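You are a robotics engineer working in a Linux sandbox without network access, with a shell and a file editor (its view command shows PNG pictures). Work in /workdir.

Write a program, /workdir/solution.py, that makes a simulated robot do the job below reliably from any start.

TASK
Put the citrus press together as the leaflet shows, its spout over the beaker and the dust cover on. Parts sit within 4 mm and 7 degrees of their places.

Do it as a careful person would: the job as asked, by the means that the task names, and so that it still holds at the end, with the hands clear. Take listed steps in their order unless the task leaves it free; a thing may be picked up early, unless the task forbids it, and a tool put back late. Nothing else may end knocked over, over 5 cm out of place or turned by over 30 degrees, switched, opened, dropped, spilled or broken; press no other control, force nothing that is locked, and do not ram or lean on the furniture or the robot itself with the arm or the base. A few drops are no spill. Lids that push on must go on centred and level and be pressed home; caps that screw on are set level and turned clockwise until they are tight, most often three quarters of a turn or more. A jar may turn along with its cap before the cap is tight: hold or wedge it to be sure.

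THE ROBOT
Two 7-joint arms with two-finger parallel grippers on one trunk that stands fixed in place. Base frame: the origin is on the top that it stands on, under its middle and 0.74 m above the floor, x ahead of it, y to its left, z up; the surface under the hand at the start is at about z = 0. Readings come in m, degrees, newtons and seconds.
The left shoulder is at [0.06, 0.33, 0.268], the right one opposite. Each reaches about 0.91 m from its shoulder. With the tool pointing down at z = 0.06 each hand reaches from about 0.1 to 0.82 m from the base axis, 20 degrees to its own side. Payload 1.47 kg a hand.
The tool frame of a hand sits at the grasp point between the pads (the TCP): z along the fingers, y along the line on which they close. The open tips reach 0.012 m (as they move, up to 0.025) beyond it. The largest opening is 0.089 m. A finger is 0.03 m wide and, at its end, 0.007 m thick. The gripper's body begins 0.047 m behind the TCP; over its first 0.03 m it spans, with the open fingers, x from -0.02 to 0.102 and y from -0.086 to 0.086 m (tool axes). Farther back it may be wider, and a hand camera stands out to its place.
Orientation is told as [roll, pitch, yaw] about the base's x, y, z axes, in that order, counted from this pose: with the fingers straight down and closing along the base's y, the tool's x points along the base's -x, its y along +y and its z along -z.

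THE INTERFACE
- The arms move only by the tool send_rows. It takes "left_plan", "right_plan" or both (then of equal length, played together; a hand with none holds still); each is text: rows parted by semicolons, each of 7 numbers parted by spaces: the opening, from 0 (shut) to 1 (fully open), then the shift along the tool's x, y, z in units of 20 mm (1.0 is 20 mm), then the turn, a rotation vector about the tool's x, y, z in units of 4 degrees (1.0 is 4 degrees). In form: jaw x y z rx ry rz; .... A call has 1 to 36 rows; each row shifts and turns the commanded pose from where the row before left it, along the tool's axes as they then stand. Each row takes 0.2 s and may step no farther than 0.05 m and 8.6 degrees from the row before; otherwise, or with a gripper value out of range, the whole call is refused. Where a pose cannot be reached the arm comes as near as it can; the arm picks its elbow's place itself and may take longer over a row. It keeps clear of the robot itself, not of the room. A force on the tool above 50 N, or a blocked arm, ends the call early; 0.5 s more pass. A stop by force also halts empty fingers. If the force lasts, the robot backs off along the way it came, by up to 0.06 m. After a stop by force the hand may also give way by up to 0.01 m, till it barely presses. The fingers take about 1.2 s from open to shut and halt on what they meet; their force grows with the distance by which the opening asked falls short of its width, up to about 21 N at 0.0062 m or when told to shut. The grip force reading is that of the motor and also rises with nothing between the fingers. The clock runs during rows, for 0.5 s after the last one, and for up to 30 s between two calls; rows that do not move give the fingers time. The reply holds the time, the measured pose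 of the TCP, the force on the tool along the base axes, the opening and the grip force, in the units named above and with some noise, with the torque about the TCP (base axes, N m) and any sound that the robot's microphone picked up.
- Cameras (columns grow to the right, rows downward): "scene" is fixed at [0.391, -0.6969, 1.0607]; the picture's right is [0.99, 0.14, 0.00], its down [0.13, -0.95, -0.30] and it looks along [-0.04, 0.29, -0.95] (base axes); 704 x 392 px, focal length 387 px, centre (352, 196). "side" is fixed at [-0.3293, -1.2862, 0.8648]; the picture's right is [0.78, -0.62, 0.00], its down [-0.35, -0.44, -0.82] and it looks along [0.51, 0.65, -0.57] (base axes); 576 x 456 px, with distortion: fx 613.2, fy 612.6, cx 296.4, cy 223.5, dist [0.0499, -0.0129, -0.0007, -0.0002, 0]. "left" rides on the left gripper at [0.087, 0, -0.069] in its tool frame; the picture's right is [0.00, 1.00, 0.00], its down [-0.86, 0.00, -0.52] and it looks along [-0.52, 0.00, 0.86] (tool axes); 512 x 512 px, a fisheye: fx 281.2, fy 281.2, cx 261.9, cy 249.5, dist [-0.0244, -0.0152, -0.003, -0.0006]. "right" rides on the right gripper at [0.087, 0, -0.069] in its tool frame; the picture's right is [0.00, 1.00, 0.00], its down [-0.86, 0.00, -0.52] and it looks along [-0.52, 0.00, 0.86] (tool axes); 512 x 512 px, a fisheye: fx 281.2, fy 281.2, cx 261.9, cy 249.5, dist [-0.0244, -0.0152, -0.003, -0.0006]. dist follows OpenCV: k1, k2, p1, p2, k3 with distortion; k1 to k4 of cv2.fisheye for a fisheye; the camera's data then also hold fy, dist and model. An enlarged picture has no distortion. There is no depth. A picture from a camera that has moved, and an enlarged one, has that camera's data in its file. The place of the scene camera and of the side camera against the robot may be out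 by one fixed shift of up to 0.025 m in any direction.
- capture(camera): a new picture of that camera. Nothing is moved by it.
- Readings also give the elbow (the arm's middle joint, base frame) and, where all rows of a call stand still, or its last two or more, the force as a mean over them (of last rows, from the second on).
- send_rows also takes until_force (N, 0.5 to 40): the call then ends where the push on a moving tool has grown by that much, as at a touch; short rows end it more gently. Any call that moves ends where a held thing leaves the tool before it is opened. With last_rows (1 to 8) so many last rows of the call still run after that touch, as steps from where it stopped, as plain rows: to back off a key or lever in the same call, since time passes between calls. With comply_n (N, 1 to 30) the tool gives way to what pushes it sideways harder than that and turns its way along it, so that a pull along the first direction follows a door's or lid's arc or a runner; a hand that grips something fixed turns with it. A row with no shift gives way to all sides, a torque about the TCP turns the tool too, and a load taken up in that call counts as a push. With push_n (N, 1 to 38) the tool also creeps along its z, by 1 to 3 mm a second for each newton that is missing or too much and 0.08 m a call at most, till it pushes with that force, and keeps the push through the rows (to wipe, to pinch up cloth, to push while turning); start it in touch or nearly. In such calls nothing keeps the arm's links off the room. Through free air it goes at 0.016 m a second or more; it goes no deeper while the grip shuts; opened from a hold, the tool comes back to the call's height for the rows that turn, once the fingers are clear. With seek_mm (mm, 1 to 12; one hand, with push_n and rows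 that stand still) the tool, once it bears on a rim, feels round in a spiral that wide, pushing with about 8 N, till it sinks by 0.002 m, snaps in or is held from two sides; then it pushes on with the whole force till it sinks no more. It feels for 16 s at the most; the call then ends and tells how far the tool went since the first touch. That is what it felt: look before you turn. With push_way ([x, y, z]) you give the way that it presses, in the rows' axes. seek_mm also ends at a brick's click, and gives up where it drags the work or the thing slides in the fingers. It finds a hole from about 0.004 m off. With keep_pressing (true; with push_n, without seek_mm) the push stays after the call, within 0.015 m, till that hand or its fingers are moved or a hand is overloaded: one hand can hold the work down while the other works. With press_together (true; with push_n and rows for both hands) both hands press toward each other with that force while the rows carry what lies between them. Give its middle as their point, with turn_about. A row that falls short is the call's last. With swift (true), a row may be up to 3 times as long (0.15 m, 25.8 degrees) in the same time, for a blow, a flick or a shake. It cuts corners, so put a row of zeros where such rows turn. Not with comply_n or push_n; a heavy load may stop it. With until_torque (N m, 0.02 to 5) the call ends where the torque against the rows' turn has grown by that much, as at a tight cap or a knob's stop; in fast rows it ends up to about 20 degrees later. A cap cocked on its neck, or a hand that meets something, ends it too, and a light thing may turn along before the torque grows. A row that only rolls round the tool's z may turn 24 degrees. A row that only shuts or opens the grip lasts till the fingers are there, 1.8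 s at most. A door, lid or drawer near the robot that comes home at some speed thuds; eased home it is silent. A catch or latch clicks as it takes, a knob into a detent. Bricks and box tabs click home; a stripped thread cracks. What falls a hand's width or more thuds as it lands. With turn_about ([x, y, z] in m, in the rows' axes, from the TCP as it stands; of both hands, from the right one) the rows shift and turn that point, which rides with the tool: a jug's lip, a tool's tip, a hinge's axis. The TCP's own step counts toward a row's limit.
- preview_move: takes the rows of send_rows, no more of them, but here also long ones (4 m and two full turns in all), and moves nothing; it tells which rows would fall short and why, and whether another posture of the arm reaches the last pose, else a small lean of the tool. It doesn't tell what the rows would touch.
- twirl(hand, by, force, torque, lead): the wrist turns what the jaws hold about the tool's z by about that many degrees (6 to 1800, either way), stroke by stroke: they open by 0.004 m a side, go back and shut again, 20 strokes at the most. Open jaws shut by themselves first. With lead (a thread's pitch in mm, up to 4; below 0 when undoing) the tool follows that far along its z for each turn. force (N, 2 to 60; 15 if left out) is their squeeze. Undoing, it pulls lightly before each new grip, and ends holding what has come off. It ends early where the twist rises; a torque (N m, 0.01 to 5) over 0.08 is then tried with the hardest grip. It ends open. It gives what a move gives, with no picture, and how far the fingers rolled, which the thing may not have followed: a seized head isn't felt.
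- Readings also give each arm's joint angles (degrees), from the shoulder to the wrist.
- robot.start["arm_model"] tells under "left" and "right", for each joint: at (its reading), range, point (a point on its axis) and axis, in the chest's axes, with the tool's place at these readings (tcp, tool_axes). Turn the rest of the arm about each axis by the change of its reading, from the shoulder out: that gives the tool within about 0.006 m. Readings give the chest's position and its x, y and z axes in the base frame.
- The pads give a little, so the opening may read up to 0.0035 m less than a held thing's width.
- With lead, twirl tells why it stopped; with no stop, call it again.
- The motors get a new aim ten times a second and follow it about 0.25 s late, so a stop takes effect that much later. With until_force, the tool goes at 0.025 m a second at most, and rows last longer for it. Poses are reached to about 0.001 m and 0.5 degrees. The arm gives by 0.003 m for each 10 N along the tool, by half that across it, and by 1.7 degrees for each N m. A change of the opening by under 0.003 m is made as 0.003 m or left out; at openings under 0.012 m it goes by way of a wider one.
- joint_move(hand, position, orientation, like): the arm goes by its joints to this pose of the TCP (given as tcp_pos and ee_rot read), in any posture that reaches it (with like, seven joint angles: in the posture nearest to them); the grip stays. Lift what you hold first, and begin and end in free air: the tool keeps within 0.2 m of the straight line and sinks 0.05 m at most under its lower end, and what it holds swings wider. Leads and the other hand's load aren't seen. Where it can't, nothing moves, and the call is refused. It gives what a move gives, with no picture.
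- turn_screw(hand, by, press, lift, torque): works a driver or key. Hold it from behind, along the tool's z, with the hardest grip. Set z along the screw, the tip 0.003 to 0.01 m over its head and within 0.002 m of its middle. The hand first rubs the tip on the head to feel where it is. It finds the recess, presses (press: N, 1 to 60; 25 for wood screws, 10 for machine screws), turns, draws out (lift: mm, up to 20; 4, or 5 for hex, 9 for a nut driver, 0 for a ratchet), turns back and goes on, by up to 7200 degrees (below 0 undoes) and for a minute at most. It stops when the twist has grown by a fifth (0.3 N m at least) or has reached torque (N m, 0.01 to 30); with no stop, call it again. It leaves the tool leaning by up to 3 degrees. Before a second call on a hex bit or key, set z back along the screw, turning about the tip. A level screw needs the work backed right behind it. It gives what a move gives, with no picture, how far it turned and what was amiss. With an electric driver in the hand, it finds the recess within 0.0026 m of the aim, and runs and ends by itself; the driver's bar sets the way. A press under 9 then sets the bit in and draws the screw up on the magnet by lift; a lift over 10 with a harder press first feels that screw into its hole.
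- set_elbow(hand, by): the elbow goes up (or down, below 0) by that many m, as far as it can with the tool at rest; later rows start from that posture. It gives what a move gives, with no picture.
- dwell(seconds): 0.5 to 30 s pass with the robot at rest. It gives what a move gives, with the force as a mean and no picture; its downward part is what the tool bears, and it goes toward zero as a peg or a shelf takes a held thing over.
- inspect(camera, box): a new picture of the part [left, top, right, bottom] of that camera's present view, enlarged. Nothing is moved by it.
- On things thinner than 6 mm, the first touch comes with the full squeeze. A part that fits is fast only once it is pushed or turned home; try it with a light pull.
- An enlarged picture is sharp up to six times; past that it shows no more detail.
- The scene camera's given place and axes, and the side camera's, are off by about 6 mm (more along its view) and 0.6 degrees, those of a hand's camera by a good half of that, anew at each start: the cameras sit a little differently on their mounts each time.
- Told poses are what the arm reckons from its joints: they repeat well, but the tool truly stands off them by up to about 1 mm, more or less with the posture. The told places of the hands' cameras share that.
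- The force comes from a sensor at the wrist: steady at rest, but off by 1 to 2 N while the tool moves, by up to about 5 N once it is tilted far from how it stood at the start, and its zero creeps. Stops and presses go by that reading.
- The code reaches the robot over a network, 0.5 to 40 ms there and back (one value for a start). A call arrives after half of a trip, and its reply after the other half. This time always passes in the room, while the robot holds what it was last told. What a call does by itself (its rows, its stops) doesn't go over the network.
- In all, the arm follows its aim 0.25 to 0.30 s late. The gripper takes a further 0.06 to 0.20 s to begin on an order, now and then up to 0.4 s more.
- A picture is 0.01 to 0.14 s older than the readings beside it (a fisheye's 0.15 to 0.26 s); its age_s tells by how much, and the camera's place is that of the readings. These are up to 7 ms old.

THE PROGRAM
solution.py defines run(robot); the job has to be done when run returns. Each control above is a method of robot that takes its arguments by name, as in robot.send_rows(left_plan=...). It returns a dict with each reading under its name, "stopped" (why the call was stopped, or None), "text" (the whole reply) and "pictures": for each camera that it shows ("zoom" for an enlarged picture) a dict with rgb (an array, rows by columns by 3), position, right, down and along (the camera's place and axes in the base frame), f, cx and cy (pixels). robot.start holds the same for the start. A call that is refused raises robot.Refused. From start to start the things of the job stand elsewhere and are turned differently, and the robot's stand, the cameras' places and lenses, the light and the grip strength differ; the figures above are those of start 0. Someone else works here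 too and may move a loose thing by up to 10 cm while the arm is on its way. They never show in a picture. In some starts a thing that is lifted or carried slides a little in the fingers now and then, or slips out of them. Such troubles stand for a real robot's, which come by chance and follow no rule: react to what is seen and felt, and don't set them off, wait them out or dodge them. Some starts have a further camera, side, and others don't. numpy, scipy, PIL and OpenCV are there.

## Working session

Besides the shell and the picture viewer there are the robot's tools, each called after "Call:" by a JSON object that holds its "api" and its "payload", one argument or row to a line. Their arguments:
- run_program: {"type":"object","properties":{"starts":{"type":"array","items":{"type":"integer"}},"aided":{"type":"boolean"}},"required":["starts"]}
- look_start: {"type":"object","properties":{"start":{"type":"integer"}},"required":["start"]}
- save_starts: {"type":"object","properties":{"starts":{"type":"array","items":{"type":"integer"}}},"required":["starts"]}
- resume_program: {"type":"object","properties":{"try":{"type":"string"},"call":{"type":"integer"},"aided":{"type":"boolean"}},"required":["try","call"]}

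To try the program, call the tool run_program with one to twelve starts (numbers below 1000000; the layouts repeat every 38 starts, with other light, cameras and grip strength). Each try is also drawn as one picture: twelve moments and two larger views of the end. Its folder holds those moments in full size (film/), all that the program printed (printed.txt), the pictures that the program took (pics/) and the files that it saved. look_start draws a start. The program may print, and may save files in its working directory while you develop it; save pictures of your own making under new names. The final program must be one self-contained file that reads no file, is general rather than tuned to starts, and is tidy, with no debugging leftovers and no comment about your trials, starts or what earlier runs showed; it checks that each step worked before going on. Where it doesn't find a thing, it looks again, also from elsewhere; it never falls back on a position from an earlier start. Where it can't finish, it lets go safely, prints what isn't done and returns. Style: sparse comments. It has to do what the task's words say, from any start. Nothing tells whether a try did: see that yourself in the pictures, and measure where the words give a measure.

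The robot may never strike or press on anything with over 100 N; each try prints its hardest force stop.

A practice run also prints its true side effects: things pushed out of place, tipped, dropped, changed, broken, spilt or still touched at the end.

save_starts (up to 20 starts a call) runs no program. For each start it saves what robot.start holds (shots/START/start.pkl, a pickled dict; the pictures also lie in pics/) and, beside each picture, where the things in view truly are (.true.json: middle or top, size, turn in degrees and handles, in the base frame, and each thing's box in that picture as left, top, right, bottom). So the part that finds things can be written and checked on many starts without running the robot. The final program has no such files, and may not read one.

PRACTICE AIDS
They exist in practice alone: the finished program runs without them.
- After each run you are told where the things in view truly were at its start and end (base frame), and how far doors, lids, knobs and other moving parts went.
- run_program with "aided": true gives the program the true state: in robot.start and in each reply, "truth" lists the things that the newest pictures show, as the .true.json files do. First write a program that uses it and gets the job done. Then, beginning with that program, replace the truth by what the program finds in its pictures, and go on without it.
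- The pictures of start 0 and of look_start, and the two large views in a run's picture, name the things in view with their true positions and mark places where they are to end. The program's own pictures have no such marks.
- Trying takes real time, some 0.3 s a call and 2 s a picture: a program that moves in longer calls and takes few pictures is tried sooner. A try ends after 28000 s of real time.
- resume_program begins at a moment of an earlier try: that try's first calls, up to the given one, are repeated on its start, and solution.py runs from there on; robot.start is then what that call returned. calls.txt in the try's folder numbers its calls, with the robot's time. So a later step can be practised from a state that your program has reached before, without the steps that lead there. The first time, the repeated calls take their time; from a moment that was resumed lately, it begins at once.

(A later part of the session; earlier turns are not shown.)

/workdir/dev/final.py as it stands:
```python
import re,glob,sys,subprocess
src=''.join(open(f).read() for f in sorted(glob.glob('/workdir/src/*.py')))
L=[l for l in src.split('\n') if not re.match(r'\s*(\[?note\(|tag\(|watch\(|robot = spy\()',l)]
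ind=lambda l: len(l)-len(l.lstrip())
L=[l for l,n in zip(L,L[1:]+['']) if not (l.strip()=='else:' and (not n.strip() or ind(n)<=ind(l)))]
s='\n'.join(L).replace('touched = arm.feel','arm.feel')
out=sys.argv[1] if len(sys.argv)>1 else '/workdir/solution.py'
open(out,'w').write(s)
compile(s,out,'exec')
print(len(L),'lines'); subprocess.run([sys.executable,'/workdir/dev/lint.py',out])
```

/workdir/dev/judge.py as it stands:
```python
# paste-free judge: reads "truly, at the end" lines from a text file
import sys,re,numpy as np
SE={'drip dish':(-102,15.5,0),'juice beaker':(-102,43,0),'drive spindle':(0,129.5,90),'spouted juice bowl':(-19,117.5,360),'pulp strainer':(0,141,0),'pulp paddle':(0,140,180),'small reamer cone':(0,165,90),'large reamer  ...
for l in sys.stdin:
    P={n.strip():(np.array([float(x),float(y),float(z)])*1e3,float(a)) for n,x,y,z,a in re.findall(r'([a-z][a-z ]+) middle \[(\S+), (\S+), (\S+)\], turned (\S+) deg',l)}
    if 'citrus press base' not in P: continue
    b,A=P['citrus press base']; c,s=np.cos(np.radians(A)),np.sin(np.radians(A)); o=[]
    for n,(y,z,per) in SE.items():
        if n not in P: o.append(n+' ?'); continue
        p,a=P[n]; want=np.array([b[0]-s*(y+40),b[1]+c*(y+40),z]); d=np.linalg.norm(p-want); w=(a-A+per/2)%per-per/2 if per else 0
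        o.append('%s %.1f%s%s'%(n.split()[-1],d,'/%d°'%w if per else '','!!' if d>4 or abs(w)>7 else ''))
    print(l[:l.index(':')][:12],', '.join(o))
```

```bash
cd /workdir && ls -la runs/043_start153; cat runs/043_start153/printed.txt 2>/dev/null | head
```

```text
total 10416
drwxr-xr-x   4 agent agent   4096 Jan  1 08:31 .
drwxr-xr-x 130 agent agent   4096 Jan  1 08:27 ..
drwxr-xr-x   2 agent agent   4096 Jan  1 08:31 .link
-rw-r--r--   1 agent agent   3495 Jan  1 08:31 log.txt
drwxr-xr-x   2 agent agent   4096 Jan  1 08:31 pics
-rw-r--r--   1 agent agent      0 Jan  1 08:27 printed.txt
-rw-r--r--   1 agent agent 101891 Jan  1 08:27 solution.py
-rw-r--r--   1 agent agent 404396 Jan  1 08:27 v0001.pkl
-rw-r--r--   1 agent agent 358963 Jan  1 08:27 v0002.pkl
-rw-r--r--   1 agent agent 407796 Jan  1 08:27 v0009.pkl
-rw-r--r--   1 agent agent 405560 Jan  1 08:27 v0012.pkl
-rw-r--r--   1 agent agent 409678 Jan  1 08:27 v0015.pkl
-rw-r--r--   1 agent agent 370041 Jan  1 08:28 v0020.pkl
-rw-r--r--   1 agent agent 368451 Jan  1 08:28 v0023.pkl
-rw-r--r--   1 agent agent 363795 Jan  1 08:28 v0026.pkl
-rw-r--r--   1 agent agent 377269 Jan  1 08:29 v0029.pkl
-rw-r--r--   1 agent agent 369811 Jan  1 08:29 v0032.pkl
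-rw-r--r--   1 agent agent 381819 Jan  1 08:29 v0035.pkl
-rw-r--r--   1 agent agent 413973 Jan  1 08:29 v0040.pkl
-rw-r--r--   1 agent agent 409709 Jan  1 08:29 v0043.pkl
-rw-r--r--   1 agent agent 422322 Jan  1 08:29 v0046.pkl
-rw-r--r--   1 agent agent 308289 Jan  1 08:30 v0053.pkl
-rw-r--r--   1 agent agent 315359 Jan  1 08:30 v0056.pkl
-rw-r--r--   1 agent agent 305168 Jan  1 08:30 v0059.pkl
-rw-r--r--   1 agent agent 326181 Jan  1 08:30 v0062.pkl
-rw-r--r--   1 agent agent 313500 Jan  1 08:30 v0065.pkl
-rw-r--r--   1 agent agent 294777 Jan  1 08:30 v0072.pkl
-rw-r--r--   1 agent agent 304332 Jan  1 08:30 v0074.pkl
-rw-r--r--   1 agent agent 312959 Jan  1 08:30 v0078.pkl
-rw-r--r--   1 agent agent 312529 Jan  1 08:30 v0083.pkl
-rw-r--r--   1 agent agent 322750 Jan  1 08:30 v0085.pkl
-rw-r--r--   1 agent agent 311296 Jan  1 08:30 v0090.pkl
-rw-r--r--   1 agent agent 305807 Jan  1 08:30 v0097.pkl
-rw-r--r--   1 agent agent 307317 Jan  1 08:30 v0099.pkl
-rw-r--r--   1 agent agent 320656 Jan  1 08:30 v0103.pkl
-rw-r--r--   1 agent agent 308301 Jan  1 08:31 v0109.pkl
-rw-r--r--   1 agent agent 340985 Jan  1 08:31 v0111.pkl
```

Call:
{"api": "run_program", "payload": {
  "starts": [191,195],
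  "aided": true
}}

```text
start 191: the program ran to its end; ended at 538 s after 330 calls; force stops 0; side effects: none; picture: runs/044_start191/film.png
truly, at the start (base frame, m): citrus press base middle [0.388, 0.099, 0.057], turned -96.0 degrees; drip dish middle [0.255, 0.222, 0.01], turned -92.0 degrees; juice beaker middle [0.096, -0.081, 0.033], turned -68.0 degrees; drive spindle middle [0.268, -0.244, 0.027], turned 83.0 degrees; spouted juice bowl middle [0.508, 0.265, 0.023], turned -82.0 degrees; pulp strainer middle [0.217, 0.367, 0.015], turned -126.0 degrees; pulp paddle middle [0.38, -0.254, 0.006], turned -173.0 degrees; small reamer cone middle [0.309, -0.121, 0.019], turned -18.0 degrees; large reamer cone middle [0.151, 0.076, 0.024], turned -92.0 degrees; dust cover middle [0.445, -0.1, 0.043], turned -94.0 degrees; leaflet middle [0.64, -0.148, 0.133], turned -90.0 degrees
truly, at the end (base frame, m): citrus press base middle [0.388, 0.099, 0.057], turned -96.0 degrees; drip dish middle [0.326, 0.106, 0.016], turned -25.0 degrees; juice beaker middle [0.325, 0.106, 0.043], turned 91.0 degrees; drive spindle middle [0.428, 0.095, 0.129], turned 173.0 degrees; spouted juice bowl middle [0.409, 0.096, 0.118], turned -96.0 degrees; pulp strainer middle [0.428, 0.094, 0.141], turned 152.0 degrees; pulp paddle middle [0.428, 0.095, 0.14], turned -97.0 degrees; small reamer cone middle [0.428, 0.095, 0.165], turned -7.0 degrees; large reamer cone middle [0.428, 0.096, 0.173], turned -112.0 degrees; dust cover middle [0.428, 0.094, 0.183], turned -70.0 degrees; leaflet middle [0.64, -0.148, 0.133], turned -90.0 degrees
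truly, parts that move: brown mailer right front ear turns from 90 (shut) to 0 (open) degrees: -0 at the start, -0 to -0 on the way, -0 at the end; brown mailer front wall turns from 90 (shut) to 0 (open) degrees: 0 at the start, 0 to 0 on the way, 0 at the end; brown mailer right outer wall turns from 90 (shut) to 0 (open) degrees: -0 at the start, -0 to -0 on the way, -0 at the end; brown mailer right inner wall turns from 90 (shut) to 0 (open) degrees: 0 at the start, 0 to 0 on the way, 0 at the end; brown mailer right wall top turns from 90 (shut) to 0 (open) degrees: 0 at the start, 0 to 0 on the way, 0 at the end; brown mailer left back ear turns from 90 (shut) to 0 (open) degrees: 0 at the start, 0 to 0 on the way, 0 at the end; brown mailer left lid wing turns from 90 (shut) to 0 (open) degrees: 0 at the start, 0 to 0 on the way, 0 at the end; brown mailer left outer wall turns from 90 (shut) to 0 (open) degrees: -0 at the start, -0 to -0 on the way, -0 at the end

start 195: the program ran to its end; ended at 542 s after 335 calls; force stops 0; side effects: none; picture: runs/044_start195/film.png
truly, at the start (base frame, m): citrus press base middle [0.361, 0.139, 0.057], turned 122.0 degrees; drip dish middle [0.169, 0.078, 0.01], turned 178.0 degrees; juice beaker middle [0.303, -0.099, 0.033], turned 169.0 degrees; drive spindle middle [0.208, 0.313, 0.027], turned 98.0 degrees; spouted juice bowl middle [0.5, 0.361, 0.023], turned 78.0 degrees; pulp strainer middle [0.295, 0.357, 0.015], turned -92.0 degrees; pulp paddle middle [0.355, -0.315, 0.006], turned 179.0 degrees; small reamer cone middle [0.197, -0.026, 0.019], turned -58.0 degrees; large reamer cone middle [0.254, -0.218, 0.024], turned -19.0 degrees; dust cover middle [0.435, -0.099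, 0.043], turned -64.0 degrees; leaflet middle [0.634, -0.17, 0.133], turned -90.0 degrees
truly, at the end (base frame, m): citrus press base middle [0.361, 0.139, 0.057], turned 122.0 degrees; drip dish middle [0.414, 0.171, 0.016], turned 104.0 degrees; juice beaker middle [0.414, 0.171, 0.043], turned -174.0 degrees; drive spindle middle [0.328, 0.118, 0.129], turned 30.0 degrees; spouted juice bowl middle [0.343, 0.127, 0.118], turned 123.0 degrees; pulp strainer middle [0.327, 0.117, 0.141], turned -74.0 degrees; pulp paddle middle [0.328, 0.118, 0.14], turned -59.0 degrees; small reamer cone middle [0.328, 0.118, 0.165], turned -59.0 degrees; large reamer cone middle [0.328, 0.117, 0.173], turned 12.0 degrees; dust cover middle [0.327, 0.117, 0.183], turned -63.0 degrees; brown mailer right front ear middle [0.021, -0.809, 0.002], turned to -0.0 degrees (shut 90.0, open 0.0); brown mailer front wall middle [0.02, -0.7, 0.002], turned to 0.0 degrees (shut 90.0, open 0.0); brown mailer right wall top middle [0.104, -0.851, 0.002], turned to 0.0 degrees (shut 90.0, open 0.0); brown mailer right outer wall middle [0.104, -0.818, 0.002], turned to -0.0 degrees (shut 90.0, open 0.0); brown mailer right inner wall middle [0.104, -0.883, 0.002], turned to 0.0 degrees (shut 90.0, open 0.0)
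truly, parts that move: brown mailer front wall turns from 90 (shut) to 0 (open) degrees: 0 at the start, 0 to 0 on the way, 0 at the end; brown mailer right outer wall turns from 90 (shut) to 0 (open) degrees: -0 at the start, -0 to -0 on the way, -0 at the end; brown mailer left back ear turns from 90 (shut) to 0 (open) degrees: 0 at the start, 0 to 0 on the way, 0 at the end; brown mailer left lid wing turns from 90 (shut) to 0 (open) degrees: 0 at the start, 0 to 0 on the way, 0 at the end; brown mailer left outer wall turns from 90 (shut) to 0 (open) degrees: -0 at the start, -0 to -0 on the way, -0 at the end; brown mailer left wall top turns from 90 (shut) to 0 (open) degrees: 0 at the start, 0 to 0 on the way, 0 at the end; brown mailer left inner wall turns from 90 (shut) to 0 (open) degrees: 0 at the start, 0 to 0 on the way, 0 at the end; brown mailer right front ear turns from 90 (shut) to 0 (open) degrees: -0 at the start, -0 to -0 on the way, -0 at the end
```

```bash
cd /workdir; for s in 191 195; do echo "== $s"; grep -E "NOTE play|NOTE force|STOP" runs/044_start$s/log.txt | cut -c1-200; done; python3 dev/sum.py runs/044_* | grep -E "^==|^  (ok|BAD)"; for s in 153 157 161 166; do echo "== $s"; tail -2 runs/043_start$s/log.txt | cut -c1-200; ls -l --time-style=full-iso runs/043_start$s/log.txt; done
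```

```text
== 191
   [119 t=195.1] send_rows STOP stopped in row 4 (right hand): it sank and bears again, or is held from two sides; the commanded pose is now the measured one
   [258 t=418.5] send_rows STOP stopped in row 16 (right hand): the torque grew by the amount asked; the commanded pose is now the measured one
[258 418s] NOTE play [ 0.  14.5] REL[-0.2 0.2 147.0 y105 t1] REL[-0.2 0.2 103.0 y-81 t1] REL[-0.2 0.2 133.0 y10 t1]
   [259 t=426.8] send_rows STOP stopped in row 35 (right hand): the torque grew by the amount asked; the commanded pose is now the measured one
[259 427s] NOTE play [  0.   14.5 -16.7] REL[-0.2 0.2 147.0 y74 t0] REL[-0.2 0.2 103.0 y-100 t1] REL[-0.2 0.2 134.0 y-9 t1]
== 195
   [139 t=223.3] send_rows STOP stopped in row 4 (left hand): it sank and bears again, or is held from two sides; the commanded pose is now the measured one
   [261 t=412.1] send_rows STOP stopped in row 21 (right hand): the torque grew by the amount asked; the commanded pose is now the measured one
[261 412s] NOTE play [ 0.  18.7] REL[0.2 -0.0 147.0 y-165 t1] REL[0.2 -0.0 103.0 y-80 t0] REL[0.2 -0.0 134.0 y-170 t0]
   [262 t=421.7] send_rows STOP stopped in row 34 (right hand): the torque grew by the amount asked; the commanded pose is now the measured one
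[262 422s] NOTE play [  0.   18.7 -12.9] REL[-0.3 -0.9 147.0 y164 t1] REL[0.2 -0.0 103.0 y-100 t1] REL[0.2 -0.0 134.0 y170 t1]
== runs/044_start191 [327 533s] DON
  ok dish 0.6, beake 1.5, spind 0.3/-1°, bowl 0.8/0°, strai 0.9, paddl 0.3/-1°, small 0.3/-1°, large 1.2, cover 0.9
== runs/044_start195 [332 537s] DON
  ok dish 0.9, beake 0.9, spind 0.9/-2°, bowl 1.2/1°, strai 0.8, paddl 0.9/-1°, small 0.9/-1°, large 1.3, cover 0.8
== 153
[109 204s]   anchor dish [0.75] (0.4 -0.0 0.0|0.0 0.0 0.0) ERR[0.1 -1.0 0.0]
[111 206s] load beaker 0.56/0.50 width 56.4 (-0.5 -0.7 0.4|0.0 0.0 0.0) ERR[0.9 -1.3 1.1]
-rw-r--r-- 1 agent agent 3495 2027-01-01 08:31:04.234793962 +0000 runs/043_start153/log.txt
== 157
[143 227s] SEATED spindle 0.79/1.00/0.79 (-0.3 -0.3 0.0|0.0 0.0 0.4) (-0.1 0.1 -0.3|0.1 -0.1 0.1) ERR[1.1 -0.0 0.0 y0.2] REL[0.2 -0.0 103.0 y-90 t0]
[143 227s] WAY bowl 0.2 left 0 29 False
-rw-r--r-- 1 agent agent 4514 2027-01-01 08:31:03.762793945 +0000 runs/043_start157/log.txt
== 161
[144 229s] look bowl 0.71/0.50 (-0.2 -1.7 0.0|0.0 0.0 -0.3) ERR[0.2 -1.1 0.0 y-0.2]
[146 232s] look bowl 0.67/0.58 (-0.1 0.4 0.0|0.0 0.0 -0.1) ERR[0.2 -0.6 0.0 y-0.2]
-rw-r--r-- 1 agent agent 4303 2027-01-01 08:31:02.058793883 +0000 runs/043_start161/log.txt
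== 166
[97 192s] calib view [0.79] (3.4 -0.7 1.3|0.0 0.0 -0.4)
[100 195s] calib view [0.73] (4.0 -0.6 0.9|0.0 0.0 -0.4)
-rw-r--r-- 1 agent agent 3110 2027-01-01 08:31:03.879070740 +0000 runs/043_start166/log.txt
```

```bash
cd /workdir && python3 dev/final.py && cp solution.py tmp/final_v4.py && diff tmp/final_v3.py solution.py; grep -nE "note\(|spy|truth|open\(|pickle" solution.py; awk 'length>120' solution.py | wc -l
```

```text
1954 lines
1243c1243
<         turns = (0, 50, 100) if name == 'small cone' else (0,)
---
>         turns = (-20, 40, 100) if name == 'small cone' else (0,)
1371a1372,1373
> # how far the small cone can turn each way on the spindle, and the spindle on the drive
> CONE_PLAY, SPINDLE_PLAY = 5, 10
1804a1807,1824
>     def square_up(self):
>         """Feel the ends of the small cone's play; leave it, and the spindle that it takes along, in the middle."""
>         load, arm = self.load, self.load.arm
>         start, play, felt = lifted(load.pose, 0.5 * MM), CONE_PLAY + SPINDLE_PLAY, [0.0]
> 
>         def arc(a, b):
>             return [load.tool_for(spun(start, yaw)) for yaw in np.linspace(a, b, int(abs(b - a)) + 3)[1:]]
> 
>         for way in (1, -1, 1, -1):
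>             arm.send(arm.rows(arc(felt[-1], felt[-1] + way * (2 * play + 4)), 0.005, 2), until_torque=0.04)
>             self.check_load()
>             felt.append(yaw_of(load.pose @ inv(start)))
>             if way < 0 and np.ptp(felt) > 1.5 * play:
>                 break
>         middle = min(felt) + min(np.ptp(felt) / 2, play)
>         for a, b in ((felt[-1], middle + CONE_PLAY), (middle + CONE_PLAY, middle)):
>             self.move(arm, arc(a, b))
> 
1823a1844,1845
>                 if name == 'small cone':
>                     self.square_up()
0
```

Call:
{"api": "run_program", "payload": {
  "starts": [32,33,34,35,36,37],
  "aided": false
}}

```text
start 32: the program ran to its end; ended at 909 s after 511 calls; force stops 0; side effects: none; picture: runs/045_start32/film.png
truly, at the start (base frame, m): citrus press base middle [0.355, 0.148, 0.057], turned -89.0 degrees; drip dish middle [0.28, 0.271, 0.01], turned -16.0 degrees; juice beaker middle [0.211, -0.062, 0.033], turned 37.0 degrees; drive spindle middle [0.157, 0.145, 0.027], turned -37.0 degrees; spouted juice bowl middle [0.445, 0.36, 0.023], turned 126.0 degrees; pulp strainer middle [0.136, 0.469, 0.015], turned -70.0 degrees; pulp paddle middle [0.088, 0.127, 0.006], turned -63.0 degrees; small reamer cone middle [0.396, -0.174, 0.019], turned -37.0 degrees; large reamer cone middle [0.064, -0.121, 0.024], turned -160.0 degrees; dust cover middle [0.372, -0.018, 0.043], turned -126.0 degrees; leaflet middle [0.579, -0.13, 0.133], turned -90.0 degrees; oregano pot middle [0.375, 0.58, 0.043], turned -85.0 degrees; paprika pot middle [0.285, 0.58, 0.043], turned -82.0 degrees; turmeric pot middle [0.39, 0.665, 0.043], turned -102.0 degrees; pepper pot middle [0.3, 0.665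, 0.043], turned -76.0 degrees
truly, at the end (base frame, m): citrus press base middle [0.355, 0.148, 0.057], turned -89.0 degrees; drip dish middle [0.292, 0.147, 0.016], turned 46.0 degrees; juice beaker middle [0.293, 0.147, 0.043], turned 157.0 degrees; drive spindle middle [0.394, 0.148, 0.129], turned -1.0 degrees; spouted juice bowl middle [0.376, 0.148, 0.118], turned -88.0 degrees; pulp strainer middle [0.395, 0.148, 0.141], turned -122.0 degrees; pulp paddle middle [0.395, 0.148, 0.14], turned -90.0 degrees; small reamer cone middle [0.395, 0.148, 0.165], turned 0.0 degrees; large reamer cone middle [0.395, 0.148, 0.173], turned -84.0 degrees; dust cover middle [0.395, 0.148, 0.183], turned -95.0 degrees; brown mailer right front ear middle [-0.029, -0.759, 0.002], turned to -0.0 degrees (shut 90.0, open 0.0); brown mailer right inner wall middle [0.053, -0.833, 0.002], turned to 0.0 degrees (shut 90.0, open 0.0); brown mailer right wall top middle [0.053, -0.801, 0.002], turned to 0.0 degrees (shut 90.0, open 0.0); brown mailer front wall middle [-0.03, -0.65, 0.002], turned to 0.0 degrees (shut 90.0, open 0.0); brown mailer right outer wall middle [0.053, -0.768, 0.002], turned to -0.0 degrees (shut 90.0, open 0.0); leaflet middle [0.579, -0.13, 0.133], turned -90.0 degrees
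truly, parts that move: brown mailer right front ear turns from 90 (shut) to 0 (open) degrees: -0 at the start, -0 to -0 on the way, -0 at the end; brown mailer right inner wall turns from 90 (shut) to 0 (open) degrees: 0 at the start, 0 to 0 on the way, 0 at the end; brown mailer right wall top turns from 90 (shut) to 0 (open) degrees: 0 at the start, 0 to 0 on the way, 0 at the end; brown mailer right outer wall turns from 90 (shut) to 0 (open) degrees: -0 at the start, -0 to -0 on the way, -0 at the end; brown mailer front wall turns from 90 (shut) to 0 (open) degrees: 0 at the start, 0 to 0 on the way, 0 at the end; brown mailer left lid wing turns from 90 (shut) to 0 (open) degrees: 0 at the start, 0 to 0 on the way, 0 at the end; brown mailer lid turns from 90 (shut) to 0 (open) degrees: -0 at the start, -0 to -0 on the way, -0 at the end; brown mailer left back ear turns from 90 (shut) to 0 (open) degrees: 0 at the start, 0 to 0 on the way, 0 at the end
Looking again: the beaker is not where it was.
Looking again: the bowl slipped out of the fingers.
Looking again: the strainer slipped out of the fingers.

start 33: the program ran to its end; ended at 566 s after 342 calls; force stops 0; side effects: none; picture: runs/045_start33/film.png
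truly, at the start (base frame, m): citrus press base middle [0.26, -0.339, 0.057], turned -83.0 degrees; drip dish middle [0.055, -0.456, 0.01], turned -123.0 degrees; juice beaker middle [0.234, -0.691, 0.033], turned -73.0 degrees; drive spindle middle [0.166, -0.213, 0.027], turned 169.0 degrees; spouted juice bowl middle [0.378, -0.15, 0.023], turned -180.0 degrees; pulp strainer middle [0.175, -0.057, 0.015], turned 106.0 degrees; pulp paddle middle [0.085, -0.21, 0.006], turned -96.0 degrees; small reamer cone middle [0.158, -0.459, 0.019], turned 157.0 degrees; large reamer cone middle [0.067, -0.68, 0.024], turned 14.0 degrees; dust cover middle [0.28, -0.531, 0.043], turned -92.0 degrees; oregano pot middle [0.325, 0.08, 0.043], turned -85.0 degrees; turmeric pot middle [0.34, 0.165, 0.043], turned -102.0 degrees; paprika pot middle [0.235, 0.08, 0.043], turned -82.0 degrees; terracotta sample middle [0.13, -0.95, 0.008], turned -85.0 degrees; pepper pot middle [0.25, 0.165, 0.043], turned -76.0 degrees; brown mailer left inner wall middle [0.003, -0.967, 0.002], turned to 0.0 degrees (shut 90.0, open 0.0)
truly, at the end (base frame, m): citrus press base middle [0.26, -0.34, 0.057], turned -83.0 degrees; drip dish middle [0.198, -0.348, 0.016], turned -90.0 degrees; juice beaker middle [0.199, -0.348, 0.043], turned -20.0 degrees; drive spindle middle [0.3, -0.335, 0.129], turned 95.0 degrees; spouted juice bowl middle [0.282, -0.337, 0.118], turned -83.0 degrees; pulp strainer middle [0.301, -0.334, 0.141], turned 38.0 degrees; pulp paddle middle [0.3, -0.335, 0.14], turned 96.0 degrees; small reamer cone middle [0.3, -0.335, 0.165], turned -85.0 degrees; large reamer cone middle [0.3, -0.335, 0.173], turned 96.0 degrees; dust cover middle [0.301, -0.335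, 0.183], turned -55.0 degrees; leaflet middle [0.514, -0.608, 0.133], turned -91.0 degrees
truly, parts that move: brown mailer left inner wall turns from 90 (shut) to 0 (open) degrees: 0 at the start, 0 to 0 on the way, 0 at the end; brown mailer left wall top turns from 90 (shut) to 0 (open) degrees: 0 at the start, 0 to 0 on the way, 0 at the end; brown mailer left outer wall turns from 90 (shut) to 0 (open) degrees: -0 at the start, -0 to -0 on the way, -0 at the end; brown mailer left front ear turns from 90 (shut) to 0 (open) degrees: -0 at the start, -0 to -0 on the way, -0 at the end; brown mailer left lid wing turns from 90 (shut) to 0 (open) degrees: 0 at the start, 0 to 0 on the way, 0 at the end; brown mailer left back ear turns from 90 (shut) to 0 (open) degrees: 0 at the start, 0 to 0 on the way, 0 at the end

start 34: the program ran to its end; ended at 653 s after 400 calls; force stops 1, the hardest at 50 N; side effects: none; picture: runs/045_start34/film.png
truly, at the start (base frame, m): citrus press base middle [0.361, 0.117, 0.057], turned -89.0 degrees; drip dish middle [0.184, 0.115, 0.01], turned -33.0 degrees; juice beaker middle [0.357, -0.223, 0.033], turned 56.0 degrees; drive spindle middle [0.201, -0.023, 0.027], turned -22.0 degrees; spouted juice bowl middle [0.585, 0.186, 0.023], turned 41.0 degrees; pulp strainer middle [0.28, 0.329, 0.015], turned -157.0 degrees; pulp paddle middle [0.303, -0.045, 0.006], turned 89.0 degrees; small reamer cone middle [0.249, -0.253, 0.019], turned -5.0 degrees; large reamer cone middle [0.194, -0.151, 0.024], turned 47.0 degrees; dust cover middle [0.42, -0.081, 0.043], turned -91.0 degrees; leaflet middle [0.623, -0.189, 0.133], turned -93.0 degrees
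truly, at the end (base frame, m): citrus press base middle [0.361, 0.117, 0.057], turned -89.0 degrees; drip dish middle [0.299, 0.116, 0.016], turned 47.0 degrees; juice beaker middle [0.3, 0.117, 0.043], turned 43.0 degrees; drive spindle middle [0.402, 0.118, 0.129], turned 1.0 degrees; spouted juice bowl middle [0.383, 0.118, 0.118], turned -90.0 degrees; pulp strainer middle [0.402, 0.118, 0.141], turned 78.0 degrees; pulp paddle middle [0.402, 0.118, 0.14], turned -89.0 degrees; small reamer cone middle [0.401, 0.118, 0.165], turned 1.0 degrees; large reamer cone middle [0.401, 0.118, 0.173], turned 124.0 degrees; dust cover middle [0.402, 0.118, 0.183], turned -70.0 degrees; brown mailer right front ear middle [0.021, -0.809, 0.002], turned to -0.0 degrees (shut 90.0, open 0.0); brown mailer front wall middle [0.02, -0.7, 0.002], turned to 0.0 degrees (shut 90.0, open 0.0); brown mailer right wall top middle [0.103, -0.851, 0.002], turned to 0.0 degrees (shut 90.0, open 0.0); brown mailer right outer wall middle [0.103, -0.818, 0.002], turned to -0.0 degrees (shut 90.0, open 0.0); brown mailer right inner wall middle [0.103, -0.883, 0.002], turned to 0.0 degrees (shut 90.0, open 0.0)
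truly, parts that move: brown mailer front wall turns from 90 (shut) to 0 (open) degrees: 0 at the start, 0 to 0 on the way, 0 at the end; brown mailer right wall top turns from 90 (shut) to 0 (open) degrees: 0 at the start, 0 to 0 on the way, 0 at the end; brown mailer right outer wall turns from 90 (shut) to 0 (open) degrees: -0 at the start, -0 to -0 on the way, -0 at the end; brown mailer right inner wall turns from 90 (shut) to 0 (open) degrees: 0 at the start, 0 to 0 on the way, 0 at the end; brown mailer left back ear turns from 90 (shut) to 0 (open) degrees: 0 at the start, 0 to 0 on the way, 0 at the end; brown mailer left lid wing turns from 90 (shut) to 0 (open) degrees: 0 at the start, 0 to 0 on the way, 0 at the end; brown mailer left outer wall turns from 90 (shut) to 0 (open) degrees: -0 at the start, -0 to -0 on the way, -0 at the end; brown mailer left wall top turns from 90 (shut) to 0 (open) degrees: 0 at the start, 0 to 0 on the way, 0 at the end
Looking again: the paddle is not where it was.

start 35: the program ran to its end; ended at 942 s after 522 calls; force stops 0; side effects: none; picture: runs/045_start35/film.png
truly, at the start (base frame, m): citrus press base middle [0.387, 0.123, 0.057], turned -79.0 degrees; drip dish middle [0.157, 0.184, 0.01], turned 86.0 degrees; juice beaker middle [0.295, -0.266, 0.033], turned -31.0 degrees; drive spindle middle [0.31, -0.067, 0.027], turned -26.0 degrees; spouted juice bowl middle [0.474, 0.321, 0.023], turned -120.0 degrees; pulp strainer middle [0.226, 0.396, 0.015], turned -14.0 degrees; pulp paddle middle [0.17, -0.158, 0.006], turned -32.0 degrees; small reamer cone middle [0.197, 0.065, 0.019], turned 35.0 degrees; large reamer cone middle [0.224, -0.06, 0.024], turned -175.0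 degrees; dust cover middle [0.421, -0.058, 0.043], turned -82.0 degrees; leaflet middle [0.615, -0.122, 0.133], turned -89.0 degrees; oregano pot middle [0.425, 0.53, 0.043], turned -85.0 degrees; paprika pot middle [0.335, 0.53, 0.043], turned -82.0 degrees
truly, at the end (base frame, m): citrus press base middle [0.387, 0.123, 0.057], turned -79.0 degrees; drip dish middle [0.327, 0.111, 0.016], turned 98.0 degrees; juice beaker middle [0.328, 0.11, 0.043], turned -16.0 degrees; drive spindle middle [0.427, 0.13, 0.129], turned 10.0 degrees; spouted juice bowl middle [0.407, 0.127, 0.118], turned -80.0 degrees; pulp strainer middle [0.426, 0.129, 0.141], turned -48.0 degrees; pulp paddle middle [0.427, 0.13, 0.14], turned -81.0 degrees; small reamer cone middle [0.427, 0.13, 0.165], turned 100.0 degrees; large reamer cone middle [0.428, 0.13, 0.173], turned -150.0 degrees; dust cover middle [0.426, 0.13, 0.183], turned -75.0 degrees; brown mailer right front ear middle [0.021, -0.809, 0.002], turned to -0.0 degrees (shut 90.0, open 0.0); brown mailer front wall middle [0.02, -0.7, 0.002], turned to 0.0 degrees (shut 90.0, open 0.0); leaflet middle [0.615, -0.122, 0.133], turned -89.0 degrees; brown mailer right wall top middle [0.103, -0.851, 0.002], turned to 0.0 degrees (shut 90.0, open 0.0); brown mailer right outer wall middle [0.103, -0.818, 0.002], turned to -0.0 degrees (shut 90.0, open 0.0); brown mailer right inner wall middle [0.103, -0.883, 0.002], turned to 0.0 degrees (shut 90.0, open 0.0)
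truly, parts that move: brown mailer front wall turns from 90 (shut) to 0 (open) degrees: 0 at the start, 0 to 0 on the way, 0 at the end; brown mailer right outer wall turns from 90 (shut) to 0 (open) degrees: -0 at the start, -0 to -0 on the way, -0 at the end; brown mailer left back ear turns from 90 (shut) to 0 (open) degrees: 0 at the start, 0 to 0 on the way, 0 at the end; brown mailer left lid wing turns from 90 (shut) to 0 (open) degrees: 0 at the start, 0 to 0 on the way, 0 at the end; brown mailer left outer wall turns from 90 (shut) to 0 (open) degrees: -0 at the start, -0 to -0 on the way, -0 at the end; brown mailer left wall top turns from 90 (shut) to 0 (open) degrees: 0 at the start, 0 to 0 on the way, 0 at the end; brown mailer left inner wall turns from 90 (shut) to 0 (open) degrees: 0 at the start, 0 to 0 on the way, 0 at the end; brown mailer right front ear turns from 90 (shut) to 0 (open) degrees: -0 at the start, -0 to -0 on the way, -0 at the end
Looking again: the right hand was stopped on its way.
Looking again: the strainer is not where it was.
Looking again: the strainer was not found.

start 36: the program ran to its end; ended at 716 s after 438 calls; force stops 0; side effects: none; picture: runs/045_start36/film.png
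truly, at the start (base frame, m): citrus press base middle [0.365, -0.404, 0.057], turned -88.0 degrees; drip dish middle [0.198, -0.316, 0.01], turned -81.0 degrees; juice beaker middle [0.457, -0.682, 0.033], turned 74.0 degrees; drive spindle middle [0.491, -0.786, 0.027], turned 101.0 degrees; spouted juice bowl middle [0.543, -0.151, 0.023], turned -42.0 degrees; pulp strainer middle [0.178, -0.134, 0.015], turned -56.0 degrees; pulp paddle middle [0.201, -0.46, 0.006], turned -53.0 degrees; small reamer cone middle [0.246, -0.588, 0.019], turned 131.0 degrees; large reamer cone middle [0.132, -0.606, 0.024], turned -96.0 degrees; dust cover middle [0.421, -0.568, 0.043], turned -90.0 degrees; oregano pot middle [0.425, 0.03, 0.043], turned -85.0 degrees; turmeric pot middle [0.44, 0.115, 0.043], turned -102.0 degrees; paprika pot middle [0.335, 0.03, 0.043], turned -82.0 degrees; pepper pot middle [0.35, 0.115, 0.043], turned -76.0 degrees; juniper pot middle [0.26, 0.115, 0.043], turned -93.0 degrees; cumin pot middle [0.255, 0.2, 0.043], turned -96.0 degrees
truly, at the end (base frame, m): citrus press base middle [0.365, -0.404, 0.057], turned -88.0 degrees; drip dish middle [0.303, -0.407, 0.016], turned 134.0 degrees; juice beaker middle [0.304, -0.407, 0.043], turned 121.0 degrees; drive spindle middle [0.405, -0.402, 0.129], turned 93.0 degrees; spouted juice bowl middle [0.386, -0.403, 0.118], turned -88.0 degrees; pulp strainer middle [0.405, -0.402, 0.141], turned -52.0 degrees; pulp paddle middle [0.404, -0.403, 0.14], turned -85.0 degrees; small reamer cone middle [0.404, -0.402, 0.165], turned -176.0 degrees; large reamer cone middle [0.404, -0.402, 0.173], turned 19.0 degrees; dust cover middle [0.405, -0.402, 0.183], turned -58.0 degrees
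truly, parts that move: brown mailer left inner wall turns from 90 (shut) to 0 (open) degrees: 0 at the start, 0 to 0 on the way, 0 at the end; brown mailer left lid wing turns from 90 (shut) to 0 (open) degrees: 0 at the start, 0 to 0 on the way, 0 at the end; brown mailer left back ear turns from 90 (shut) to 0 (open) degrees: 0 at the start, 0 to 0 on the way, 0 at the end; brown mailer tuck flap turns from 90 (shut) to 0 (open) degrees: -0 at the start, -0 to -0 on the way, -0 at the end; brown mailer left wall top turns from 90 (shut) to 0 (open) degrees: 0 at the start, 0 to 0 on the way, 0 at the end
Looking again: the spindle slipped out of the fingers.
Looking again: the large cone slipped out of the fingers.

start 37: the program ran to its end; ended at 589 s after 366 calls; force stops 0; side effects: none; picture: runs/045_start37/film.png
truly, at the start (base frame, m): citrus press base middle [0.465, 0.122, 0.057], turned -93.0 degrees; drip dish middle [0.202, 0.102, 0.01], turned -138.0 degrees; juice beaker middle [0.421, -0.258, 0.033], turned 48.0 degrees; drive spindle middle [0.293, 0.106, 0.027], turned -44.0 degrees; spouted juice bowl middle [0.469, 0.282, 0.023], turned 82.0 degrees; pulp strainer middle [0.276, 0.387, 0.015], turned -31.0 degrees; pulp paddle middle [0.111, -0.038, 0.006], turned 173.0 degrees; small reamer cone middle [0.301, 0.042, 0.019], turned -84.0 degrees; large reamer cone middle [0.263, -0.19, 0.024], turned -102.0 degrees; dust cover middle [0.395, -0.087, 0.043], turned -108.0 degrees; leaflet middle [0.622, -0.205, 0.133], turned -87.0 degrees
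truly, at the end (base frame, m): citrus press base middle [0.465, 0.122, 0.057], turned -93.0 degrees; drip dish middle [0.403, 0.126, 0.016], turned -67.0 degrees; juice beaker middle [0.404, 0.127, 0.043], turned 44.0 degrees; drive spindle middle [0.505, 0.12, 0.129], turned -93.0 degrees; spouted juice bowl middle [0.486, 0.121, 0.118], turned -94.0 degrees; pulp strainer middle [0.506, 0.119, 0.141], turned 11.0 degrees; pulp paddle middle [0.505, 0.12, 0.14], turned 87.0 degrees; small reamer cone middle [0.505, 0.12, 0.165], turned -92.0 degrees; large reamer cone middle [0.505, 0.119, 0.173], turned -60.0 degrees; dust cover middle [0.505, 0.118, 0.183], turned -84.0 degrees; brown mailer right front ear middle [0.021, -0.809, 0.002], turned to -0.0 degrees (shut 90.0, open 0.0); brown mailer front wall middle [0.02, -0.7, 0.002], turned to 0.0 degrees (shut 90.0, open 0.0); brown mailer right wall top middle [0.103, -0.851, 0.002], turned to 0.0 degrees (shut 90.0, open 0.0); brown mailer right outer wall middle [0.103, -0.818, 0.002], turned to -0.0 degrees (shut 90.0, open 0.0); leaflet middle [0.622, -0.205, 0.133], turned -87.0 degrees; brown mailer right inner wall middle [0.103, -0.883, 0.002], turned to 0.0 degrees (shut 90.0, open 0.0)
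truly, parts that move: brown mailer front wall turns from 90 (shut) to 0 (open) degrees: 0 at the start, 0 to 0 on the way, 0 at the end; brown mailer right inner wall turns from 90 (shut) to 0 (open) degrees: 0 at the start, 0 to 0 on the way, 0 at the end; brown mailer right outer wall turns from 90 (shut) to 0 (open) degrees: -0 at the start, -0 to -0 on the way, -0 at the end; brown mailer left back ear turns from 90 (shut) to 0 (open) degrees: 0 at the start, 0 to 0 on the way, 0 at the end; brown mailer left lid wing turns from 90 (shut) to 0 (open) degrees: 0 at the start, 0 to 0 on the way, 0 at the end; brown mailer left outer wall turns from 90 (shut) to 0 (open) degrees: -0 at the start, -0 to -0 on the way, -0 at the end; brown mailer left wall top turns from 90 (shut) to 0 (open) degrees: 0 at the start, 0 to 0 on the way, 0 at the end; brown mailer left inner wall turns from 90 (shut) to 0 (open) degrees: 0 at the start, 0 to 0 on the way, 0 at the end
Looking again: the small cone is not where it was.
```

```bash
cd /workdir && python3 dev/judge.py <<E
32: citrus press base middle [0.355, 0.148, 0.057], turned -89.0 degrees; drip dish middle [0.292, 0.147, 0.016], turned 46.0 degrees; juice beaker middle [0.293, 0.147, 0.043], turned 157.0 degrees; drive spindle middle [0.394, 0.148, 0.129], turned -1.0 degrees; spouted juice bowl middle [0.376, 0.148, 0.118], turned -88.0 degrees; pulp strainer middle [0.395, 0.148, 0.141], turned -122.0 degrees; pulp paddle middle [0.395, 0.148, 0.14], turned -90.0 degrees; small reamer cone middle [0.395, 0.148, 0.165], turned 0.0 degrees; large reamer cone middle [0.395, 0.148, 0.173], turned -84.0 degrees; dust cover middle [0.395, 0.148, 0.183], turned -95.0 degrees
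33: citrus press base middle [0.26, -0.34, 0.057], turned -83.0 degrees; drip dish middle [0.198, -0.348, 0.016], turned -90.0 degrees; juice beaker middle [0.199, -0.348, 0.043], turned -20.0 degrees; drive spindle middle [0.3, -0.335, 0.129], turned 95.0 degrees; spouted juice bowl middle [0.282, -0.337, 0.118], turned -83.0 degrees; pulp strainer middle [0.301, -0.334, 0.141], turned 38.0 degrees; pulp paddle middle [0.3, -0.335, 0.14], turned 96.0 degrees; small reamer cone middle [0.3, -0.335, 0.165], turned -85.0 degrees; large reamer cone middle [0.3, -0.335, 0.173], turned 96.0 degrees; dust cover middle [0.301, -0.335, 0.183], turned -55.0 degrees
34: citrus press base middle [0.361, 0.117, 0.057], turned -89.0 degrees; drip dish middle [0.299, 0.116, 0.016], turned 47.0 degrees; juice beaker middle [0.3, 0.117, 0.043], turned 43.0 degrees; drive spindle middle [0.402, 0.118, 0.129], turned 1.0 degrees; spouted juice bowl middle [0.383, 0.118, 0.118], turned -90.0 degrees; pulp strainer middle [0.402, 0.118, 0.141], turned 78.0 degrees; pulp paddle middle [0.402, 0.118, 0.14], turned -89.0 degrees; small reamer cone middle [0.401, 0.118, 0.165], turned 1.0 degrees; large reamer cone middle [0.401, 0.118, 0.173], turned 124.0 degrees; dust cover middle [0.402, 0.118, 0.183], turned -70.0 degrees
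35: citrus press base middle [0.387, 0.123, 0.057], turned -79.0 degrees; drip dish middle [0.327, 0.111, 0.016], turned 98.0 degrees; juice beaker middle [0.328, 0.11, 0.043], turned -16.0 degrees; drive spindle middle [0.427, 0.13, 0.129], turned 10.0 degrees; spouted juice bowl middle [0.407, 0.127, 0.118], turned -80.0 degrees; pulp strainer middle [0.426, 0.129, 0.141], turned -48.0 degrees; pulp paddle middle [0.427, 0.13, 0.14], turned -81.0 degrees; small reamer cone middle [0.427, 0.13, 0.165], turned 100.0 degrees; large reamer cone middle [0.428, 0.13, 0.173], turned -150.0 degrees; dust cover middle [0.426, 0.13, 0.183], turned -75.0 degrees
36: citrus press base middle [0.365, -0.404, 0.057], turned -88.0 degrees; drip dish middle [0.303, -0.407, 0.016], turned 134.0 degrees; juice beaker middle [0.304, -0.407, 0.043], turned 121.0 degrees; drive spindle middle [0.405, -0.402, 0.129], turned 93.0 degrees; spouted juice bowl middle [0.386, -0.403, 0.118], turned -88.0 degrees; pulp strainer middle [0.405, -0.402, 0.141], turned -52.0 degrees; pulp paddle middle [0.404, -0.403, 0.14], turned -85.0 degrees; small reamer cone middle [0.404, -0.402, 0.165], turned -176.0 degrees; large reamer cone middle [0.404, -0.402, 0.173], turned 19.0 degrees; dust cover middle [0.405, -0.402, 0.183], turned -58.0 degrees
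37: citrus press base middle [0.465, 0.122, 0.057], turned -93.0 degrees; drip dish middle [0.403, 0.126, 0.016], turned -67.0 degrees; juice beaker middle [0.404, 0.127, 0.043], turned 44.0 degrees; drive spindle middle [0.505, 0.12, 0.129], turned -93.0 degrees; spouted juice bowl middle [0.486, 0.121, 0.118], turned -94.0 degrees; pulp strainer middle [0.506, 0.119, 0.141], turned 11.0 degrees; pulp paddle middle [0.505, 0.12, 0.14], turned 87.0 degrees; small reamer cone middle [0.505, 0.12, 0.165], turned -92.0 degrees; large reamer cone middle [0.505, 0.119, 0.173], turned -60.0 degrees; dust cover middle [0.505, 0.118, 0.183], turned -84.0 degrees
E
cat runs/045_start34/calls.txt | cut -c1-120 | awk '{printf "%s:%s:%s ", $1,$2,substr($4,1,4)} END{print ""}'; ls runs/045_start34/pics | tr '\n' ' ' | sed 's/[0-9]*_[a-z]*.json //g'
```

```text
32 dish 1.1, beaker 0.1, spindle 1.3/-2°, bowl 0.6/1°, strainer 0.7, paddle 0.7/-1°, cone 0.7/-1°, cone 0.7, cover 0.7
33 dish 0.8, beaker 0.7, spindle 0.6/-2°, bowl 1.3/0°, strainer 1.7, paddle 0.3/-1°, cone 0.3/-2°, cone 0.3, cover 1.3
34 dish 0.5, beaker 1.5, spindle 1.2/0°, bowl 1.3/-1°, strainer 1.1, paddle 1.1/0°, cone 0.3/0°, cone 0.3, cover 1.1
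35 dish 1.0, beaker 2.2, spindle 1.1/-1°, bowl 0.8/-1°, strainer 1.7, paddle 1.0/-2°, cone 1.0/-1°, cone 1.8, cover 0.7
36 dish 1.0, beaker 1.3, spindle 0.8/1°, bowl 0.6/0°, strainer 0.6, paddle 1.1/3°, cone 1.1/2°, cone 1.1, cover 0.6
37 dish 0.9, beaker 2.0, spindle 0.5/0°, bowl 0.5/-1°, strainer 1.4, paddle 0.1/0°, cone 0.1/1°, cone 0.9, cover 1.9
1:0.1:capt 2:0.1:capt 3:1.6:send 4:2.9:send 5:7.3:join 6:8.3:send 7:11.9:join 8:12.9:send 9:12.9:capt 10:14.7:join 11:15.6:send 12:15.6:capt 13:17.5:join 14:18.4:send 15:18.4:capt 16:21.4:join 17:23.1:send 18:27.0:join 19:27.9:send 20:27.9:capt 21:29.8:join 22:30.7:send 23:30.7:capt 24:32.5:join 25:33.4:send 26:33.4:capt 27:61.3:join 28:62.2:send 29:62.2:prev 30:64.6:send 31:64.6:insp 32:64.8:prev 33:67.5:send 34:67.5:insp 35:67.7:prev 36:72.0:send 37:72.0:insp 38:72.2:prev 39:76.3:send 40:76.3:insp 41:76.5:prev 42:79.2:send 43:79.2:insp 44:80.0:prev 45:82.3:send 46:84.7:join 47:85.7:send 48:85.7:prev 49:89.6:send 50:89.6:insp 51:91.6:send 52:91.6:insp 53:92.8:send 54:94.5:send 55:96.1:send 56:96.1:insp 57:97.7:send 58:99.2:send 59:99.2:prev 60:104.4:send 61:104.4:insp 62:106.2:send 63:106.2:insp 64:107.6:send 65:110.3:send 66:111.6:send 67:113.7:send 68:113.7:insp 69:113.9:prev 70:117.8:send 71:120.1:join 72:121.0:send 73:121.0:prev 74:124.4:send 75:124.4:insp 76:126.2:send 77:126.2:insp 78:127.4:send 79:130.1:send 80:131.6:send 81:131.7:insp 82:133.3:send 83:134.8:send 84:134.8:prev 85:139.3:send 86:139.3:insp 87:141.2:send 88:141.2:insp 89:142.6:send 90:146.5:send 91:147.8:send 92:149.9:send 93:149.9:insp 94:150.1:prev 95:153.6:send 96:155.2:join 97:156.1:send 98:156.2:prev 99:160.1:send 100:160.1:insp 101:162.0:send 102:162.0:insp 103:163.2:send 104:165.5:send 105:167.1:send 106:167.1:insp 107:168.7:send 108:170.2:send 109:170.2:prev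 110:174.3:send 111:174.3:insp 112:176.3:send 113:176.3:insp 114:177.6:send 115:180.9:send 116:182.2:send 117:184.4:send 118:184.4:insp 119:184.5:prev 120:187.4:send 121:191.5:join 122:192.4:send 123:196.3:join 124:197.2:send 125:197.2:prev 126:199.6:send 127:199.6:insp 128:199.8:prev 129:202.5:send 130:202.5:insp 131:202.8:prev 132:207.1:send 133:207.1:insp 134:207.3:prev 135:211.7:send 136:211.7:insp 137:211.9:prev 138:214.6:send 139:214.6:insp 140:217.6:join 141:219.4:send 142:219.4:prev 143:222.9:send 144:222.9:insp 145:225.0:send 146:225.0:insp 147:226.4:send 148:229.5:send 149:231.1:send 150:231.1:insp 151:232.9:send 152:234.5:send 153:234.5:prev 154:239.8:send 155:239.8:insp 156:242.4:send 157:242.4:insp 158:244.0:send 159:251.7:send 160:253.2:send 161:254.6:send 162:256.7:send 163:256.7:insp 164:257.1:prev 165:260.0:send 166:264.2:join 167:265.2:send 168:265.2:prev 169:268.7:send 170:268.7:insp 171:270.7:send 172:270.7:insp 173:271.9:send 174:273.8:send 175:275.3:send 176:275.3:insp 177:276.9:send 178:278.4:send 179:278.5:prev 180:283.8:send 181:283.8:insp 182:286.4:send 183:286.4:insp 184:287.8:send 185:293.7:send 186:294.8:send 187:296.9:send 188:296.9:insp 189:297.1:prev 190:299.8:send 191:300.9:join 192:301.9:send 193:301.9:prev 194:305.6:send 195:305.6:insp 196:307.7:send 197:307.8:insp 198:309.8:send 199:309.9:prev 200:314.0:send 201:315.8:join 202:317.5:send 203:317.5:capt 204:319.3:join 205:320.2:send 206:320.2:capt 207:322.2:join 208:323.1:send 209:323.1:capt 210:325.4:join 211:326.3:send 212:330.4:join 213:332.3:send 214:332.3:capt 215:334.9:join 216:335.8:send 217:335.8:capt 218:337.6:join 219:339.3:send 220:339.3:capt 221:347.3:join 222:348.2:send 223:348.3:prev 224:351.8:send 225:351.8:capt 226:351.8:prev 227:356.6:send 228:356.6:capt 229:356.6:prev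 230:361.3:send 231:361.3:capt 232:378.6:prev 233:381.9:send 234:387.2:join 235:388.1:send 236:388.1:prev 237:391.9:send 238:391.9:insp 239:394.1:send 240:394.1:insp 241:395.4:send 242:397.1:send 243:398.6:send 244:398.6:insp 245:400.4:send 246:401.9:send 247:401.9:prev 248:408.6:send 249:408.7:insp 250:411.4:send 251:411.4:insp 252:412.9:send 253:417.8:send 254:419.1:send 255:421.2:send 256:421.2:insp 257:422.2:prev 258:425.1:send 259:427.7:join 260:428.6:send 261:428.6:prev 262:432.5:send 263:432.6:insp 264:434.3:send 265:434.3:insp 266:435.5:send 267:438.9:send 268:440.4:send 269:440.4:insp 270:442.0:send 271:443.5:send 272:443.5:prev 273:447.8:send 274:447.8:insp 275:449.0:send 276:452.7:send 277:453.8:send 278:455.9:send 279:456.1:prev 280:460.2:send 281:462.9:join 282:463.8:send 283:463.8:prev 284:467.5:send 285:467.6:insp 286:469.3:send 287:469.3:insp 288:470.5:send 289:473.9:send 290:475.4:send 291:475.4:insp 292:477.0:send 293:478.5:send 294:478.5:prev 295:483.1:send 296:483.1:insp 297:485.5:send 298:485.5:insp 299:486.9:send 300:488.9:send 301:490.3:send 302:491.8:send 303:493.1:send 304:494.6:send 305:496.0:send 306:497.4:send 307:498.8:send 308:500.3:send 309:501.6:send 310:503.1:send 311:504.4:send 312:505.8:send 313:507.1:send 314:508.6:send 315:510.0:send 316:511.4:send 317:512.8:send 318:514.3:send 319:515.7:send 320:517.2:send 321:518.5:send 322:520.1:send 323:521.4:send 324:524.1:send 325:525.6:send 326:530.1:send 327:537.6:send 328:542.9:send 329:545.2:send 330:546.5:send 331:548.7:send 332:548.7:insp 333:548.9:prev 334:551.6:send 335:555.8:join 336:556.7:send 337:561.0:join 338:562.3:send 339:562.3:prev 340:566.3:send 341:566.3:insp 342:567.9:send 343:567.9:insp 344:569.1:send 345:573.2:send 346:574.7:send 347:574.7:insp 348:576.3:send 349:577.9:send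 350:577.9:prev 351:582.4:send 352:582.4:insp 353:585.0:send 354:585.0:insp 355:586.4:send 356:592.1:send 357:593.2:send 358:595.3:send 359:595.3:insp 360:595.5:prev 361:598.2:send 362:599.6:join 363:600.5:send 364:600.5:prev 365:603.7:send 366:603.7:insp 367:605.7:send 368:605.7:insp 369:606.9:send 370:609.2:send 371:610.7:send 372:610.7:insp 373:612.4:send 374:613.9:send 375:613.9:prev 376:618.0:send 377:618.0:insp 378:621.0:send 379:621.0:insp 380:622.4:send 381:627.0:send 382:628.4:send 383:630.5:send 384:630.5:insp 385:630.6:prev 386:632.5:send 387:635.5:join 388:636.4:send 389:636.4:prev 390:639.2:send 391:639.2:capt 392:639.2:prev 393:643.9:send 394:643.9:capt 395:643.9:prev 396:648.7:send 397:648.7:capt 398:650.8:send 399:650.8:prev 400:652.7:send 
000_left.png 000_right.png 000_scene.png 000_side.png 001_left.png 002_right.png 011_left.png 014_left.png 018_left.png 024_right.png 027_right.png 031_right.png 037_zoom.png 041_zoom.png 044_zoom.png 048_zoom.png 051_zoom.png 060_zoom.png 062_zoom.png 067_zoom.png 073_zoom.png 075_zoom.png 081_zoom.png 090_zoom.png 092_zoom.png 097_zoom.png 103_zoom.png 105_zoom.png 111_zoom.png 119_zoom.png 121_zoom.png 126_zoom.png 132_zoom.png 134_zoom.png 140_zoom.png 150_zoom.png 153_zoom.png 157_zoom.png 160_zoom.png 163_zoom.png 169_zoom.png 171_zoom.png 176_zoom.png 181_zoom.png 183_zoom.png 190_zoom.png 198_zoom.png 201_zoom.png 205_zoom.png 210_zoom.png 213_zoom.png 218_zoom.png 226_zoom.png 228_zoom.png 234_left.png 238_left.png 241_left.png 246_right.png 249_right.png 253_right.png 258_right.png 262_right.png 265_right.png 273_zoom.png 275_zoom.png 280_zoom.png 285_zoom.png 287_zoom.png 293_zoom.png 300_zoom.png 302_zoom.png 306_zoom.png 312_zoom.png 324_zoom.png 326_zoom.png 330_zoom.png 335_zoom.png 337_zoom.png 374_zoom.png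 383_zoom.png 385_zoom.png 389_zoom.png 395_zoom.png 397_zoom.png 402_zoom.png 409_zoom.png 411_zoom.png 416_zoom.png 421_zoom.png 423_zoom.png 428_zoom.png 435_left.png 439_left.png 442_left.png 
```

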